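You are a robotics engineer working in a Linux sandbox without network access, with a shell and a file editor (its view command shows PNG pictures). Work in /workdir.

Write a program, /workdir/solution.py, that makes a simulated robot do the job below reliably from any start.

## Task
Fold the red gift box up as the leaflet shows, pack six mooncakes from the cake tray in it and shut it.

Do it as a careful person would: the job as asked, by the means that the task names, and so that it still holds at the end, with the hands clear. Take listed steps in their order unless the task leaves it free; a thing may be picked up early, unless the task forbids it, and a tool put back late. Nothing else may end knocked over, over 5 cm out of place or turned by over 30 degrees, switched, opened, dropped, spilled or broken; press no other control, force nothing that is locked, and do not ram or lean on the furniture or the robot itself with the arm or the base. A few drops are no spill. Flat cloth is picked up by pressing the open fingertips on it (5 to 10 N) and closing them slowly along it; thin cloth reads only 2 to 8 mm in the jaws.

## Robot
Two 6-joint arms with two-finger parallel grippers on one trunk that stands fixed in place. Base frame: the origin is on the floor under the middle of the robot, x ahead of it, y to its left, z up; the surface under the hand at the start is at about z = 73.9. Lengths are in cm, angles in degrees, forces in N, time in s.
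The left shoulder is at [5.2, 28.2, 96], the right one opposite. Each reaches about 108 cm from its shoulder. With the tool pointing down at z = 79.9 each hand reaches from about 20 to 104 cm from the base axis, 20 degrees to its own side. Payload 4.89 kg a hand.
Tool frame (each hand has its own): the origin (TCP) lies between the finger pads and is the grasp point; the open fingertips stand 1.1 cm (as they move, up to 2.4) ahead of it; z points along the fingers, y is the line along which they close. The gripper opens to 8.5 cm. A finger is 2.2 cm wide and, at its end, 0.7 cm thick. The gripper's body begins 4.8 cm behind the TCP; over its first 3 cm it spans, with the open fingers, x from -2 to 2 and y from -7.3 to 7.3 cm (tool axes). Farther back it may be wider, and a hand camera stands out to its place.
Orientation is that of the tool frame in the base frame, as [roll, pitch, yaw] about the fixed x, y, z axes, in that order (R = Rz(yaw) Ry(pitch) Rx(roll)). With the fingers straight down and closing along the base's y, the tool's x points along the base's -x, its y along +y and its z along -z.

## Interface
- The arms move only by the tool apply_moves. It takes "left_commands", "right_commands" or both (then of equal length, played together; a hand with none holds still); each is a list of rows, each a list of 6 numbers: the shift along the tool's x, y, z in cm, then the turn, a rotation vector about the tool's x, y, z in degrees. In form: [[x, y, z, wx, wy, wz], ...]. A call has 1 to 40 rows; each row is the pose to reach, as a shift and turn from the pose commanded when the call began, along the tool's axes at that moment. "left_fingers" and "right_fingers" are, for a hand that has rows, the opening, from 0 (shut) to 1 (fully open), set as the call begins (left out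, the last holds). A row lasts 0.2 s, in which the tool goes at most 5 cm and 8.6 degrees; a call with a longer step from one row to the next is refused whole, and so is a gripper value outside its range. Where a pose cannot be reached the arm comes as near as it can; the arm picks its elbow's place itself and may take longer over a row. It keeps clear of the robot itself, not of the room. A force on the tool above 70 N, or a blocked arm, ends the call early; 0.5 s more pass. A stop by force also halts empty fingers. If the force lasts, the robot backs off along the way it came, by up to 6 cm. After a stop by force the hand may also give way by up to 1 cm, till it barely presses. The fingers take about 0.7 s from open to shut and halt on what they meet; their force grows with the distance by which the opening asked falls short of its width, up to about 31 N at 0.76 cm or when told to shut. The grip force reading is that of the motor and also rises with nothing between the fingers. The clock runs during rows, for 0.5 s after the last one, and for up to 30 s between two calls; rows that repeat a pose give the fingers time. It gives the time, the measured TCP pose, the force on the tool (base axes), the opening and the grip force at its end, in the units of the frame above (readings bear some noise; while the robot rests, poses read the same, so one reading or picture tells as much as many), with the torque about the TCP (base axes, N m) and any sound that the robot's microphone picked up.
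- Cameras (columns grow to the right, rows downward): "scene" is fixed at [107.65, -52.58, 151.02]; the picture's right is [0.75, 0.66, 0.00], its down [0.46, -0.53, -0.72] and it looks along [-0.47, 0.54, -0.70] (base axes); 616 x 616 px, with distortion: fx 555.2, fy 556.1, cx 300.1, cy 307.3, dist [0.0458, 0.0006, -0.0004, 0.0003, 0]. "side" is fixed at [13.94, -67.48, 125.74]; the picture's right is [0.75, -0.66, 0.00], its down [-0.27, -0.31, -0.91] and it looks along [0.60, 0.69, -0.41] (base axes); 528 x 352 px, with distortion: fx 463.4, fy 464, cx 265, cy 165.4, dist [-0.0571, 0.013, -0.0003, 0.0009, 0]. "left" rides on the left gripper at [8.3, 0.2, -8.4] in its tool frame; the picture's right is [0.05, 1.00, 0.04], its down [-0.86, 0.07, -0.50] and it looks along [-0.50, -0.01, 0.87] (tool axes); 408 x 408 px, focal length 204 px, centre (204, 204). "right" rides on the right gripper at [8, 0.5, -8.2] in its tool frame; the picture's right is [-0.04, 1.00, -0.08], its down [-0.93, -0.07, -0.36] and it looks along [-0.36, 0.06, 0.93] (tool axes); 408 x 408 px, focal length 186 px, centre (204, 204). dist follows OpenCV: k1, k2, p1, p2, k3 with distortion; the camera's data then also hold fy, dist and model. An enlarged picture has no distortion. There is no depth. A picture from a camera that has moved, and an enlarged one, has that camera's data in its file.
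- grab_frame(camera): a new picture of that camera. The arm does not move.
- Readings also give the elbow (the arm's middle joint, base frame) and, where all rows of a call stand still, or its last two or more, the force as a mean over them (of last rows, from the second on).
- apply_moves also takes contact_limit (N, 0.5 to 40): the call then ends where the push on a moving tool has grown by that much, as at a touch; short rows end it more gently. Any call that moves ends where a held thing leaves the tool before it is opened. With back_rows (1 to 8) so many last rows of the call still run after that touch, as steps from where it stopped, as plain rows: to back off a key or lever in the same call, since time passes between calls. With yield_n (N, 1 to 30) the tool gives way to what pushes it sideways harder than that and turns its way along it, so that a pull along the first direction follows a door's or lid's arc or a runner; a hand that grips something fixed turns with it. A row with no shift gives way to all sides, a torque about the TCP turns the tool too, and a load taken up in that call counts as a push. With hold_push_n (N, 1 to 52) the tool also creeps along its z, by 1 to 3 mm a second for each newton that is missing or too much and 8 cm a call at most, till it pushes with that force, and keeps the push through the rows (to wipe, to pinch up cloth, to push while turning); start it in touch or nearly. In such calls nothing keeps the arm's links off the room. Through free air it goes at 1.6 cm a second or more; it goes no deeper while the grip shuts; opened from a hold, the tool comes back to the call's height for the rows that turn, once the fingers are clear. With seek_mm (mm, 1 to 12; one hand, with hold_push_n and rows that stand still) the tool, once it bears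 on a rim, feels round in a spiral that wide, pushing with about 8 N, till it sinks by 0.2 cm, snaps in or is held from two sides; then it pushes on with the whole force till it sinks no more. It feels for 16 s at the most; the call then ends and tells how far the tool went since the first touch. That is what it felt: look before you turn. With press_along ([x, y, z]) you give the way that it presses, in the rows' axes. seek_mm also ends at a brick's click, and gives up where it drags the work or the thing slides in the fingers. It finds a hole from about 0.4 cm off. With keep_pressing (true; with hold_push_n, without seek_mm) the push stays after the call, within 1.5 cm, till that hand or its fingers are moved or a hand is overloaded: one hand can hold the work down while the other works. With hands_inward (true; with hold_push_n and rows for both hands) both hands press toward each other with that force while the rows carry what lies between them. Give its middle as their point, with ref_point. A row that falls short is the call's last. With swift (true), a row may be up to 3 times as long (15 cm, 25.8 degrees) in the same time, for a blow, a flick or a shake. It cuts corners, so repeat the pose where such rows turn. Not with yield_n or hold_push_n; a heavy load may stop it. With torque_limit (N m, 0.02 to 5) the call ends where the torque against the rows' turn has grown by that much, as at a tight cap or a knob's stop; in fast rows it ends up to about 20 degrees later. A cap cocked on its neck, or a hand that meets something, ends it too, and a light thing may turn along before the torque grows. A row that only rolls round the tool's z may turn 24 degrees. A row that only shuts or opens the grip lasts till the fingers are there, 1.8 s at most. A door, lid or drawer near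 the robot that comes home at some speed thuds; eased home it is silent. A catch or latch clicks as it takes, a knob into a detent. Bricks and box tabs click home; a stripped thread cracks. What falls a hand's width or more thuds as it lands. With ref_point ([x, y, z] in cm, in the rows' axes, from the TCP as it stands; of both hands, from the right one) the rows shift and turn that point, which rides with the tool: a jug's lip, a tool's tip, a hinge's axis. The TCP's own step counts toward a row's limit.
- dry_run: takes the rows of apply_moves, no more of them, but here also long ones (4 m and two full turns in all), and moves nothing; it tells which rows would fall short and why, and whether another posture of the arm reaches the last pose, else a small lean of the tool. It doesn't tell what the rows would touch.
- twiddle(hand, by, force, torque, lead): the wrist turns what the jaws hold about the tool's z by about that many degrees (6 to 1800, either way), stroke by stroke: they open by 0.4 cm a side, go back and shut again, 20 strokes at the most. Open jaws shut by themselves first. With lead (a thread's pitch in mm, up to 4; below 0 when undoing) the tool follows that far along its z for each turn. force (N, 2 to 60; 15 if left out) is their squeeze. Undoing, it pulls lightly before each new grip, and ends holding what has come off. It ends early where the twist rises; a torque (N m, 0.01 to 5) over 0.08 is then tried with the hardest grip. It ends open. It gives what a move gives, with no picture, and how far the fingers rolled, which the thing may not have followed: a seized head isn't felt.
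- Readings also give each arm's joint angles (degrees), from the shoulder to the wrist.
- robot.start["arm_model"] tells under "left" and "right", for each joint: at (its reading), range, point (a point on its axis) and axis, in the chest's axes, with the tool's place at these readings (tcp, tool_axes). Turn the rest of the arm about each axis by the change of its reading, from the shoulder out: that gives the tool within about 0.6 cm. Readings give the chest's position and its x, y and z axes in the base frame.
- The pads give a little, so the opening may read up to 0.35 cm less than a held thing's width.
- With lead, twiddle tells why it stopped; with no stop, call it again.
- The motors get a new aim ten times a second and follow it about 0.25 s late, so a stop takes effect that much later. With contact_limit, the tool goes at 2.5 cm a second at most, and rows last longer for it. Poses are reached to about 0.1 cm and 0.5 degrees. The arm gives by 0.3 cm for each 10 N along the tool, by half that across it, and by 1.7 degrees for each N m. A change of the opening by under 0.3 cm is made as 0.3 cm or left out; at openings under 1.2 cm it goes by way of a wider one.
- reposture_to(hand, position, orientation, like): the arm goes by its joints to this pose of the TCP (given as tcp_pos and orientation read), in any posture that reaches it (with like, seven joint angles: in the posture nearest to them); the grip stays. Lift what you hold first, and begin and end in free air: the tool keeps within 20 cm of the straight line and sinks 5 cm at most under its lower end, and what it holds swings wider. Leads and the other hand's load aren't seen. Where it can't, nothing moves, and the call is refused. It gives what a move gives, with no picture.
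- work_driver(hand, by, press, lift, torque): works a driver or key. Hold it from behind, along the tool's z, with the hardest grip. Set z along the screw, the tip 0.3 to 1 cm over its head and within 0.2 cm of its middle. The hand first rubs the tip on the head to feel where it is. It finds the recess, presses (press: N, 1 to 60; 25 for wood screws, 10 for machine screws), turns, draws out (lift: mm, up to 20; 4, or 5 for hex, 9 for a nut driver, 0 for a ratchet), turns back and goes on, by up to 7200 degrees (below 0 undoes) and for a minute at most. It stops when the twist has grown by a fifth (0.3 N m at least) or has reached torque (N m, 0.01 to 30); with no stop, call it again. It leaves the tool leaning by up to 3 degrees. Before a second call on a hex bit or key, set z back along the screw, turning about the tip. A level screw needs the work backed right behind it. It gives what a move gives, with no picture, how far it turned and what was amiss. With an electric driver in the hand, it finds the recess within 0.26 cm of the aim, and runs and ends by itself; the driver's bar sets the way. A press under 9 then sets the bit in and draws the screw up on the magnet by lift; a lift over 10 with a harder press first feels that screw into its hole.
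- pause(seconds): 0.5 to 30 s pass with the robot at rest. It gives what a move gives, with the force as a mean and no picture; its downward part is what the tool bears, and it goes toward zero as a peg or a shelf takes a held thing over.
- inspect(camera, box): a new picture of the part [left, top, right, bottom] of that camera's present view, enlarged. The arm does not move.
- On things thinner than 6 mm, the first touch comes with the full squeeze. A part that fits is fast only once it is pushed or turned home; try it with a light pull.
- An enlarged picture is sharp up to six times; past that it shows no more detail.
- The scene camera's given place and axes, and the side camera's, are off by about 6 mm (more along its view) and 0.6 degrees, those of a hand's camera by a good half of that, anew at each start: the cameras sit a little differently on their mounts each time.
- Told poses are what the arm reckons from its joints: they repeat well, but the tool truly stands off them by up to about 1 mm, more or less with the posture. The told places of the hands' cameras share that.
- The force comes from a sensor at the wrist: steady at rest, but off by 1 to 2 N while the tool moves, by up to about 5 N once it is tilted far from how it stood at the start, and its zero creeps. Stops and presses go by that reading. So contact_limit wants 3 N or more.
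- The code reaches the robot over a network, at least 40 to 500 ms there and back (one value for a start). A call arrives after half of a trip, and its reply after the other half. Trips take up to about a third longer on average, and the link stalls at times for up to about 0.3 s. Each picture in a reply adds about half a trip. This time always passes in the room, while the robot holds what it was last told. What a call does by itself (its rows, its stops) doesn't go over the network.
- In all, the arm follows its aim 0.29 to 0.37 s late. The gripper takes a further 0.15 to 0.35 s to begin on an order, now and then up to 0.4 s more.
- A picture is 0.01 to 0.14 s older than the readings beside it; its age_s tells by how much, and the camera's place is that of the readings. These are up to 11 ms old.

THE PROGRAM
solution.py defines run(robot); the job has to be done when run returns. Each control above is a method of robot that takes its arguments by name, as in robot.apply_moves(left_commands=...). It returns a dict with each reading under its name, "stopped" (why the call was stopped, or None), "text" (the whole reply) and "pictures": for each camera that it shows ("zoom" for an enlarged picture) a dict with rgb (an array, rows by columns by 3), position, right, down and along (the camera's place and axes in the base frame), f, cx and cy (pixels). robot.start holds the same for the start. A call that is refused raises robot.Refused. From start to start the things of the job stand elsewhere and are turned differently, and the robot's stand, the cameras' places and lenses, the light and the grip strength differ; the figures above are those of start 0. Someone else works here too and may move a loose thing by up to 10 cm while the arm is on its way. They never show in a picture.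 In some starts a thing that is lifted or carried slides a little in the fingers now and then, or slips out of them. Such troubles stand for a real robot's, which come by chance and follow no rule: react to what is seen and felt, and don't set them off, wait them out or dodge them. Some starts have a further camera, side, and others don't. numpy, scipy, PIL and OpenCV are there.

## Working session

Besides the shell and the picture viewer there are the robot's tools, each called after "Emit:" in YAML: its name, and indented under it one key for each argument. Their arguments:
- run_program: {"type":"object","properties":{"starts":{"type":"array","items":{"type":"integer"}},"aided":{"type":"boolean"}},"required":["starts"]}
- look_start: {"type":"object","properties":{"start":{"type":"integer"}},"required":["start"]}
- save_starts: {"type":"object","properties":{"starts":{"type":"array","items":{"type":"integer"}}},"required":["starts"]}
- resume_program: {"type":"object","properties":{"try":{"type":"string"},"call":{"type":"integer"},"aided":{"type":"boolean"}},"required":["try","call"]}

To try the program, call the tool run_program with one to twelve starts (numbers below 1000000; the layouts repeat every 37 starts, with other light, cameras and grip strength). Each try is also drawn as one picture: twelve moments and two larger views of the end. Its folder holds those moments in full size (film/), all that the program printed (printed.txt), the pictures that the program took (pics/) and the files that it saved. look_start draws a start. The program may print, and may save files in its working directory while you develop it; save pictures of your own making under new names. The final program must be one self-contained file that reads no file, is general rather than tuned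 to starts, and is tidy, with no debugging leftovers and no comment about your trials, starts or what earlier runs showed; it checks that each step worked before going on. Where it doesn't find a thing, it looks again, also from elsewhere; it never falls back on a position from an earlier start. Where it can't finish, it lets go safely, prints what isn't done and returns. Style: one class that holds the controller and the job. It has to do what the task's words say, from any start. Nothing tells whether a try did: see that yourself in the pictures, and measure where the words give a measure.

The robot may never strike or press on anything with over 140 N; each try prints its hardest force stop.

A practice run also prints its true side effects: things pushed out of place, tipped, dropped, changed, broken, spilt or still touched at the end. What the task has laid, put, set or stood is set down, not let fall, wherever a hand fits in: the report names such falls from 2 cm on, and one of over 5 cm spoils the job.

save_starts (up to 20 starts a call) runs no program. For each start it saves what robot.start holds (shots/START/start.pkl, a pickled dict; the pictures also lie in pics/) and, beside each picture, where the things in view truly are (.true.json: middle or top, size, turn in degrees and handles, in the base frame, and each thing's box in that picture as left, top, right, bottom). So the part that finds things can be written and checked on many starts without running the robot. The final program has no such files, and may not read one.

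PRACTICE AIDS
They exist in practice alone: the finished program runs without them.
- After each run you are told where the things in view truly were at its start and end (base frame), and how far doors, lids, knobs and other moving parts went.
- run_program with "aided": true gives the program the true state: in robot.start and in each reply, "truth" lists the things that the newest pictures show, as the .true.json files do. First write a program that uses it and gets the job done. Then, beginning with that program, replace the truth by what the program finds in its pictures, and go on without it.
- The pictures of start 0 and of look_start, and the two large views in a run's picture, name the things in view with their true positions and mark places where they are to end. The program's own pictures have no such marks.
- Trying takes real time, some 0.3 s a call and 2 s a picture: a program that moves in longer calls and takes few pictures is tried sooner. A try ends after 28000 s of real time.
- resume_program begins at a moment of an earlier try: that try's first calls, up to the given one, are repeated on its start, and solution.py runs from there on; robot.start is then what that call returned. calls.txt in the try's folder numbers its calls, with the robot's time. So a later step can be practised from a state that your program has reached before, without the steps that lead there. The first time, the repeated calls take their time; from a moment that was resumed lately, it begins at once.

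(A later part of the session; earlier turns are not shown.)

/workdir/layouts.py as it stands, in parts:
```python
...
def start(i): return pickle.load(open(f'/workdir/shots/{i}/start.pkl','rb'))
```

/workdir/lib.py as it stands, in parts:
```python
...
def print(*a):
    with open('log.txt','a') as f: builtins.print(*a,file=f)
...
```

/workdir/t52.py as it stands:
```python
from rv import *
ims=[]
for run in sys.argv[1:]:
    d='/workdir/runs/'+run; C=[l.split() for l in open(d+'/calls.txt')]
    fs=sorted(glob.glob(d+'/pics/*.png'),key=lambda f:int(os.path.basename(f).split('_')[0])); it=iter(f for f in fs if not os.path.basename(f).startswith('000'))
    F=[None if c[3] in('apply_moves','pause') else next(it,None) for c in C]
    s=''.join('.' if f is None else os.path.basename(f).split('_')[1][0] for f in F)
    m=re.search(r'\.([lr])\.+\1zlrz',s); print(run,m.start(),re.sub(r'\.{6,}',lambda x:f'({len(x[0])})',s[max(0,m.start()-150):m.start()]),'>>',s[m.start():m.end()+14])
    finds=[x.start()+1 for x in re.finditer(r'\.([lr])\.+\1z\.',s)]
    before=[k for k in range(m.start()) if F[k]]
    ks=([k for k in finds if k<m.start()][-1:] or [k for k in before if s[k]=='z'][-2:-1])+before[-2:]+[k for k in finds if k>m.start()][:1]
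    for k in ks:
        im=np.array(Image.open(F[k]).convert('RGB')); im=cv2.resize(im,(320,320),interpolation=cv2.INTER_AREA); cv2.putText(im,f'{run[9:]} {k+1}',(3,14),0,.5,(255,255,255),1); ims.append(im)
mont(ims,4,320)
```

View /workdir/runs/086_start7404/film.png

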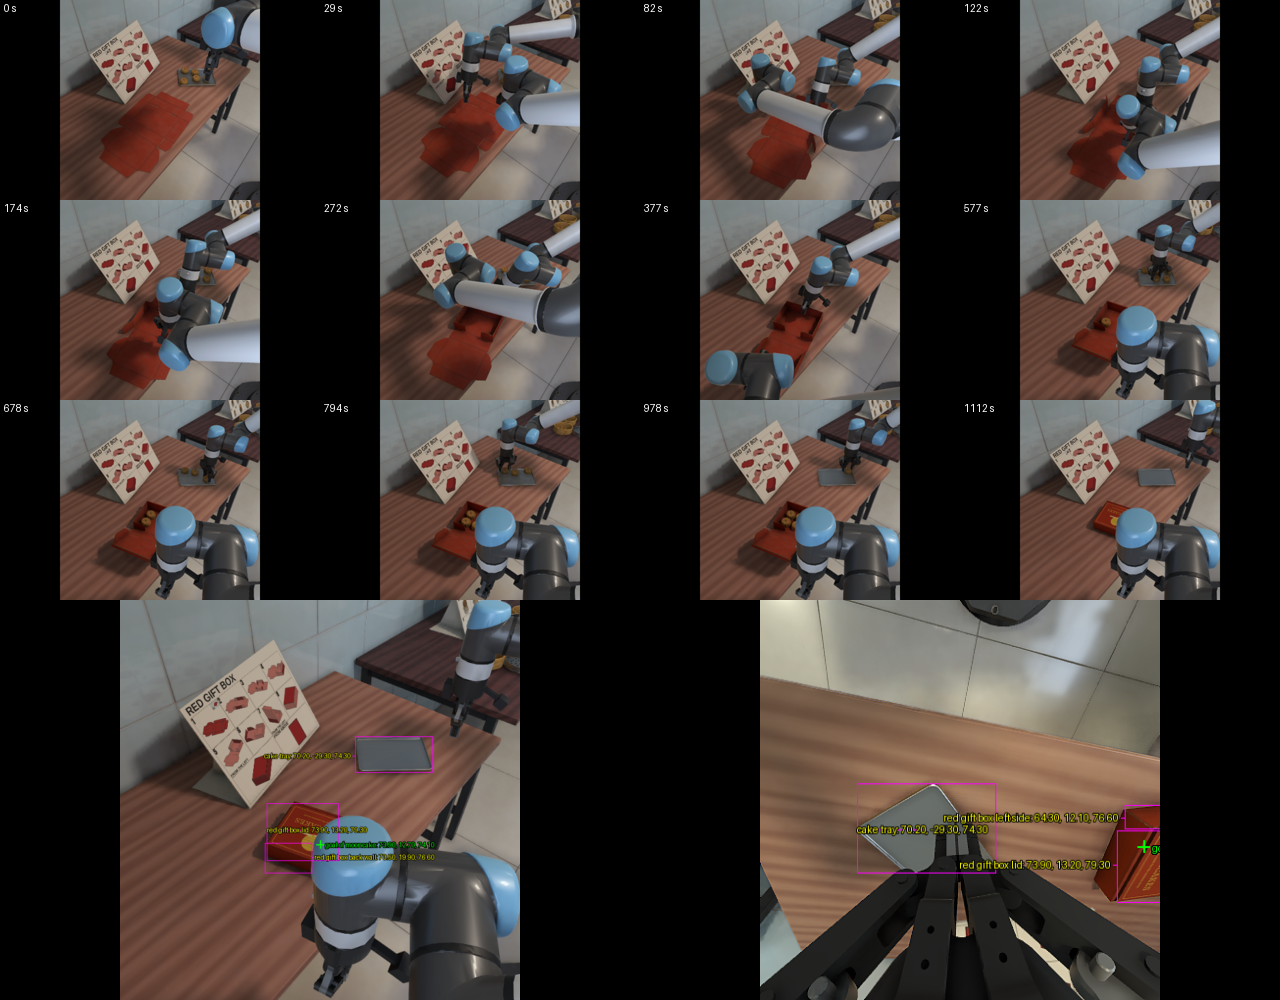

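View /workdir/runs/086_start7428/film.png

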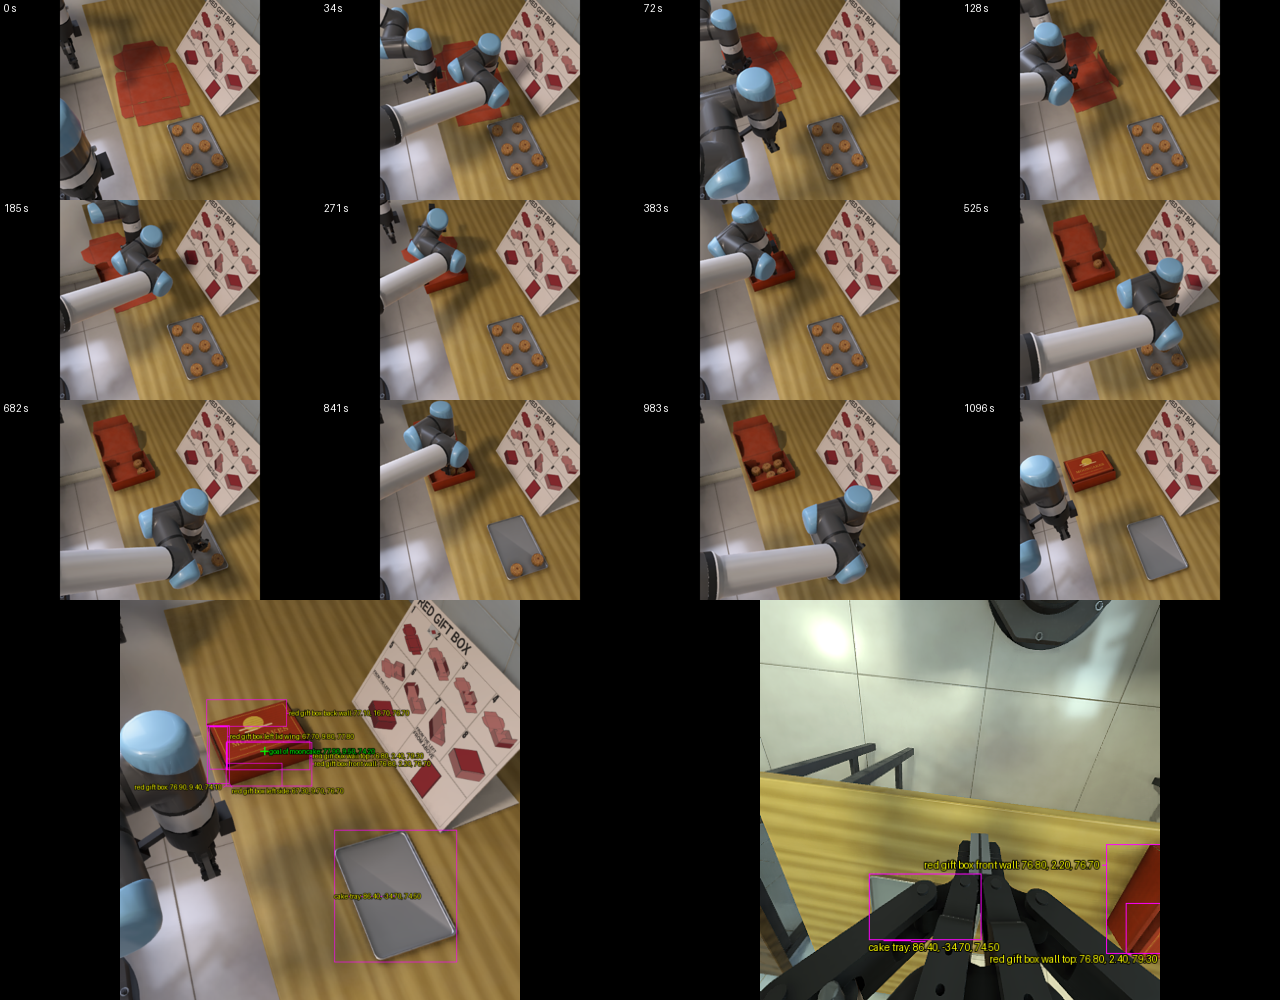

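```bash
cd /workdir && python t52.py 086_start7428; python - <<'E'
import glob,os,re
for run in ('086_start7410','086_start7428'):
    d='/workdir/runs/'+run; C=[l.split() for l in open(d+'/calls.txt')]
    fs=sorted(glob.glob(d+'/pics/*.png'),key=lambda f:int(os.path.basename(f).split('_')[0])); it=iter(f for f in fs if not os.path.basename(f).startswith('000'))
    F=[None if c[3] in('apply_moves','pause') else next(it,None) for c in C]
    s=''.join('.' if f is None else os.path.basename(f).split('_')[1][0] for f in F)
    print(run,re.sub(r'\.{6,}',lambda x:f'({len(x[0])})',s))
    print([ (x.start()+2, os.path.basename(F[x.start()+1])) for x in re.finditer(r'\.([lr])\.+\1z',s)])
E
```

```text
086_start7428 620 (10)lrz.r.r(66)lrz.r.r(52)lrz.r.r. >> .r.rzlrz.r.rz.r.r.....
086_start7410 .....lr.lr.lrs.s.r.rz.lrz(8)lrz.lr.lr.lrs.s.lrz(9)lrz.lrz(9)lrz.lrz(9)lrz.lrz(9)lrz.lrz(9)lrz.lrz(9)lrz.lrz(8)lrz.lrz(21)lrz.lrz(9)lrz.lrz(9)lrz.lrz(6)lrz.lrz(9)lrz.lrz(9)lrz.r.rz.r.r(58)lrz.r.r(56)lrz.r.r(64)lrz.r.r(62)lrz.r.r(62)lrz.r.r(61)r.rzlrz.lrz(11)lrz.
[(18, '022_right.png'), (266, '306_right.png'), (672, '728_right.png')]
086_start7428 .....lr.lr.lrs.s.lrz(9)lrz.lrz(6)lrz.lrz(9)lrz.lrz(9)lrz.lrz(9)lrz.lrz(9)lrz.lrz(9)lrz.lrz(8)lrz.lrz(21)lrz.lrz(9)lrz.lrz(9)lrz.lrz(9)lrz.lrz(6)lrz.lrz(9)lrz.r.rz.r.r(64)lrz.r.r(74)lrz.r.r(74)lrz.r.r(66)lrz.r.r(52)lrz.r.r..r.rzlrz.r.rz.r.r(57)r.rzlrz.lrz(11)lrz.
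[(247, '284_right.png'), (622, '675_right.png'), (630, '683_right.png'), (695, '750_right.png')]
```

View /workdir/v/m.png

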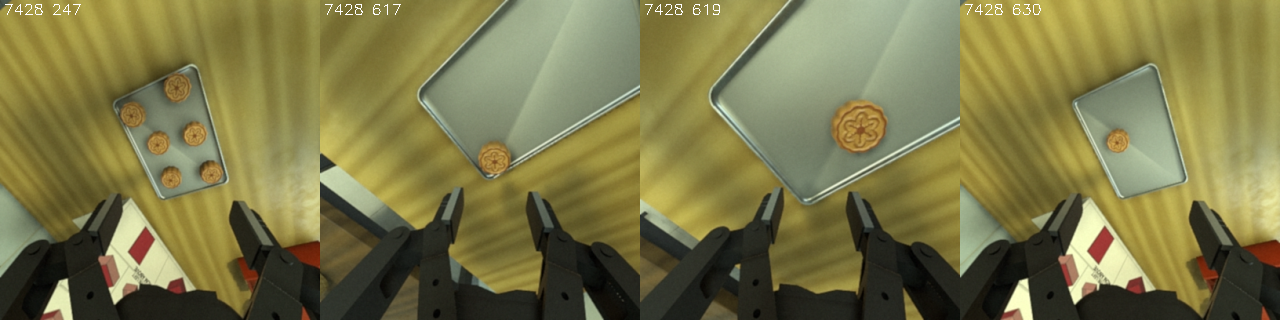

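```bash
cd /workdir && grep -n "#" solution.py | cut -c1-170 | head -80; echo; grep -n "^class \|^def \|^import \|^from \|print(" solution.py; python -m pyflakes solution.py 2>&1 | head; python -c "import ast;ast.parse(open('solution.py').read());print('ok')"; grep -n -i "trial\|start [0-9]\|debug\|todo\|earlier run" solution.py
```

```text
21:SHOULDERS = {hand: np.array([6, 42 * OUTWARD[hand], 96.0]) for hand in HANDS}  # where the arms swing about
22:CARD = 0.15  # thickness of the card
23:WALL = 5.2  # height of the box's walls
24:FRONT = 10.67  # from the front wall's crease to the inner wall's cut edge
25:LID = 13.77  # from the lid's hinge to the flap's
26:BRIM = 4.47  # depth of the wings and of the flap
27:TRAY = 0.4  # height of the tray's bottom over the table
28:HOVER = 11  # height of a TCP that is clear of the box's walls
31:CAKE_MIDDLE = 1.3  # over a cake's foot
32:CAKE_LEANS = (0, 12, 20)  # of a hand that holds a cake; it reaches farther as it leans
33:QUARTER_TURN = np.arange(-55, 36, 6)  # leans of a hand that tips a cake over
36:# The leaflet's pictures in turn: the creases of each, with the angles that they spring back to.
42:# The creases that stay square once the inner wall's tabs have locked.
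45:# Orders in which the left and the right hand pass their start (0), their rest (1) and their goal (2).
48:# A hand's share in a step: its opening, and poses in the box frame that it takes, from the first on.
289:        self.warm_level = {}  # camera -> warmth that parts wood, card and cakes from floor, tray and leaflet
290:        self.card_red = {}  # camera -> redness of the table and of the card
292:        self.place = None  # x, y and yaw of the box
294:        self.bent = set()  # panels whose creases have been worked on
295:        self.table_edge = None  # inward normal and offset of the edge next to the robot
296:        self.room = np.zeros(3), np.full((1, 1, 1), 99.0)  # a grid's corner and its distances from things
297:        self.stages = [dict(stage) for stage in STAGES]  # what is still to be folded
298:        self.ways = {}  # step -> the ways to do it
299:        self.cakes = []  # x, y and height of the foot of those that are still to be packed
300:        self.axis = None  # yaw of the next cake's axis, if that cake stands on its rim
301:        self.tried = []  # yaws at which the hand has gone for a cake since it last packed one
302:        self.slipped = False  # whether a cake has left the jaws on its way
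303:        self.slots = list(SLOTS)  # places in the box that are still empty
304:        self.tray = None  # x and y where the cakes were last seen
305:        self.packer = "right"  # the hand that fetches the cakes
306:        self.setbacks = 0  # since the last step that worked; they vary the berth that the hands give things
307:        self.clicks = 0  # how many the microphone has picked up
308:        self.cake_size = np.array([4.6, 2.6])  # diameter and height, until they are measured
310:    # ---------------------------------------------------------------- readings and motion
362:    # ---------------------------------------------------------------- reach and clearance
420:                sagging = radii[bulky] > 4.7  # the links behind the hand sink as it presses
471:        self.aim = {hand: self.measured(hand) for hand in HANDS}  # a stop under load leaves the aim uncertain
481:    # ---------------------------------------------------------------- pictures
543:    # ---------------------------------------------------------------- seeing the box
668:            tolerance = 0.7 if calibrate else reach / 3  # a wide one shares out what the two arms' readings differ by
712:    # ---------------------------------------------------------------- seeing the cakes and the table
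894:    # ---------------------------------------------------------------- choosing how and where to work
955:                if tip[2] < 1:  # a pressing tip needs the table under it; a hooking one must not meet the table's edge
1045:            if not move and room < -0.3 and slides < 6:  # a tight place is better than none
1054:    # ---------------------------------------------------------------- folding
1111:            shift[:2] *= 1.25 if stops else 1.15  # pressed card lags behind the fingers
1245:    # ---------------------------------------------------------------- packing
1353:            self.move(jaws={hand: opening + 0.4}, dwell=1)  # the jaws make a small step only after a larger one
1401:                deeper = pose([aside, 0, 0.4])  # the pads cover the cake's middle, and their corners clear the table
1437:    # ---------------------------------------------------------------- the job

6:import contextlib
7:import itertools
8:import re
9:from collections import namedtuple
11:import cv2
12:import numpy as np
13:from scipy import ndimage, optimize
14:from scipy.spatial.distance import cdist
15:from scipy.spatial.transform import Rotation
52:def mirrored(half):
56:def cut_blank():
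83:def cos(angle):
87:def sin(angle):
91:def unit(vectors):
95:def turn(vector):
100:def pose(position, rotation=np.eye(3)):
106:def carry(matrix, points):
110:def attitude(yaw=0, lean=(0, 0)):
115:def attitude_of(tcp):
123:def finger_length(opening):
128:def fingertip(point, rotation, opening=0):
133:def gap(a, b):
139:def blend(a, b, share):
145:def subdivide(paths, step, swing=7.5):
156:def fold(angles):
165:def rim_points(outline, spacing):
178:def sample(image, pixels, outside=np.nan):
183:def shade(image, hull, value=1):
188:def pressing(spot, yaw, lean):
194:def on_side(sx, y, lean, height=2.6):
199:def on_front(lean, height=2.4):
204:def hooking(name, out, up):
210:def overbending(name, depth, angle):
216:def at_ear(name, inward, outward, lean):
223:def rolling(y, z, lean, tilt, aside):
228:def clamping():
233:def on_ridge(height):
238:def on_flap(angle):
245:def poking(hand, y, z, beyond=0):
251:def under_lid(angle, radius=WALL + LID + 0.08):
256:def on_lid(angle, radius=None):
263:def tucking(lid, flap, radius=3):
268:def on_cake(foot, yaw, lean):
273:def slot_yaw(slot):
278:class BoxPacker:
1427:            print("There is no room to turn a fallen cake face up; it is packed as it lies.")
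1500:            print("The box is folded, packed with six mooncakes and shut.")
1503:            print(f"Not done, as {trouble}. Still to fold: {left}. Cakes still to pack: {len(self.slots)}.")
1508:def run(robot):
python3.13: No module named pyflakes
ok
```

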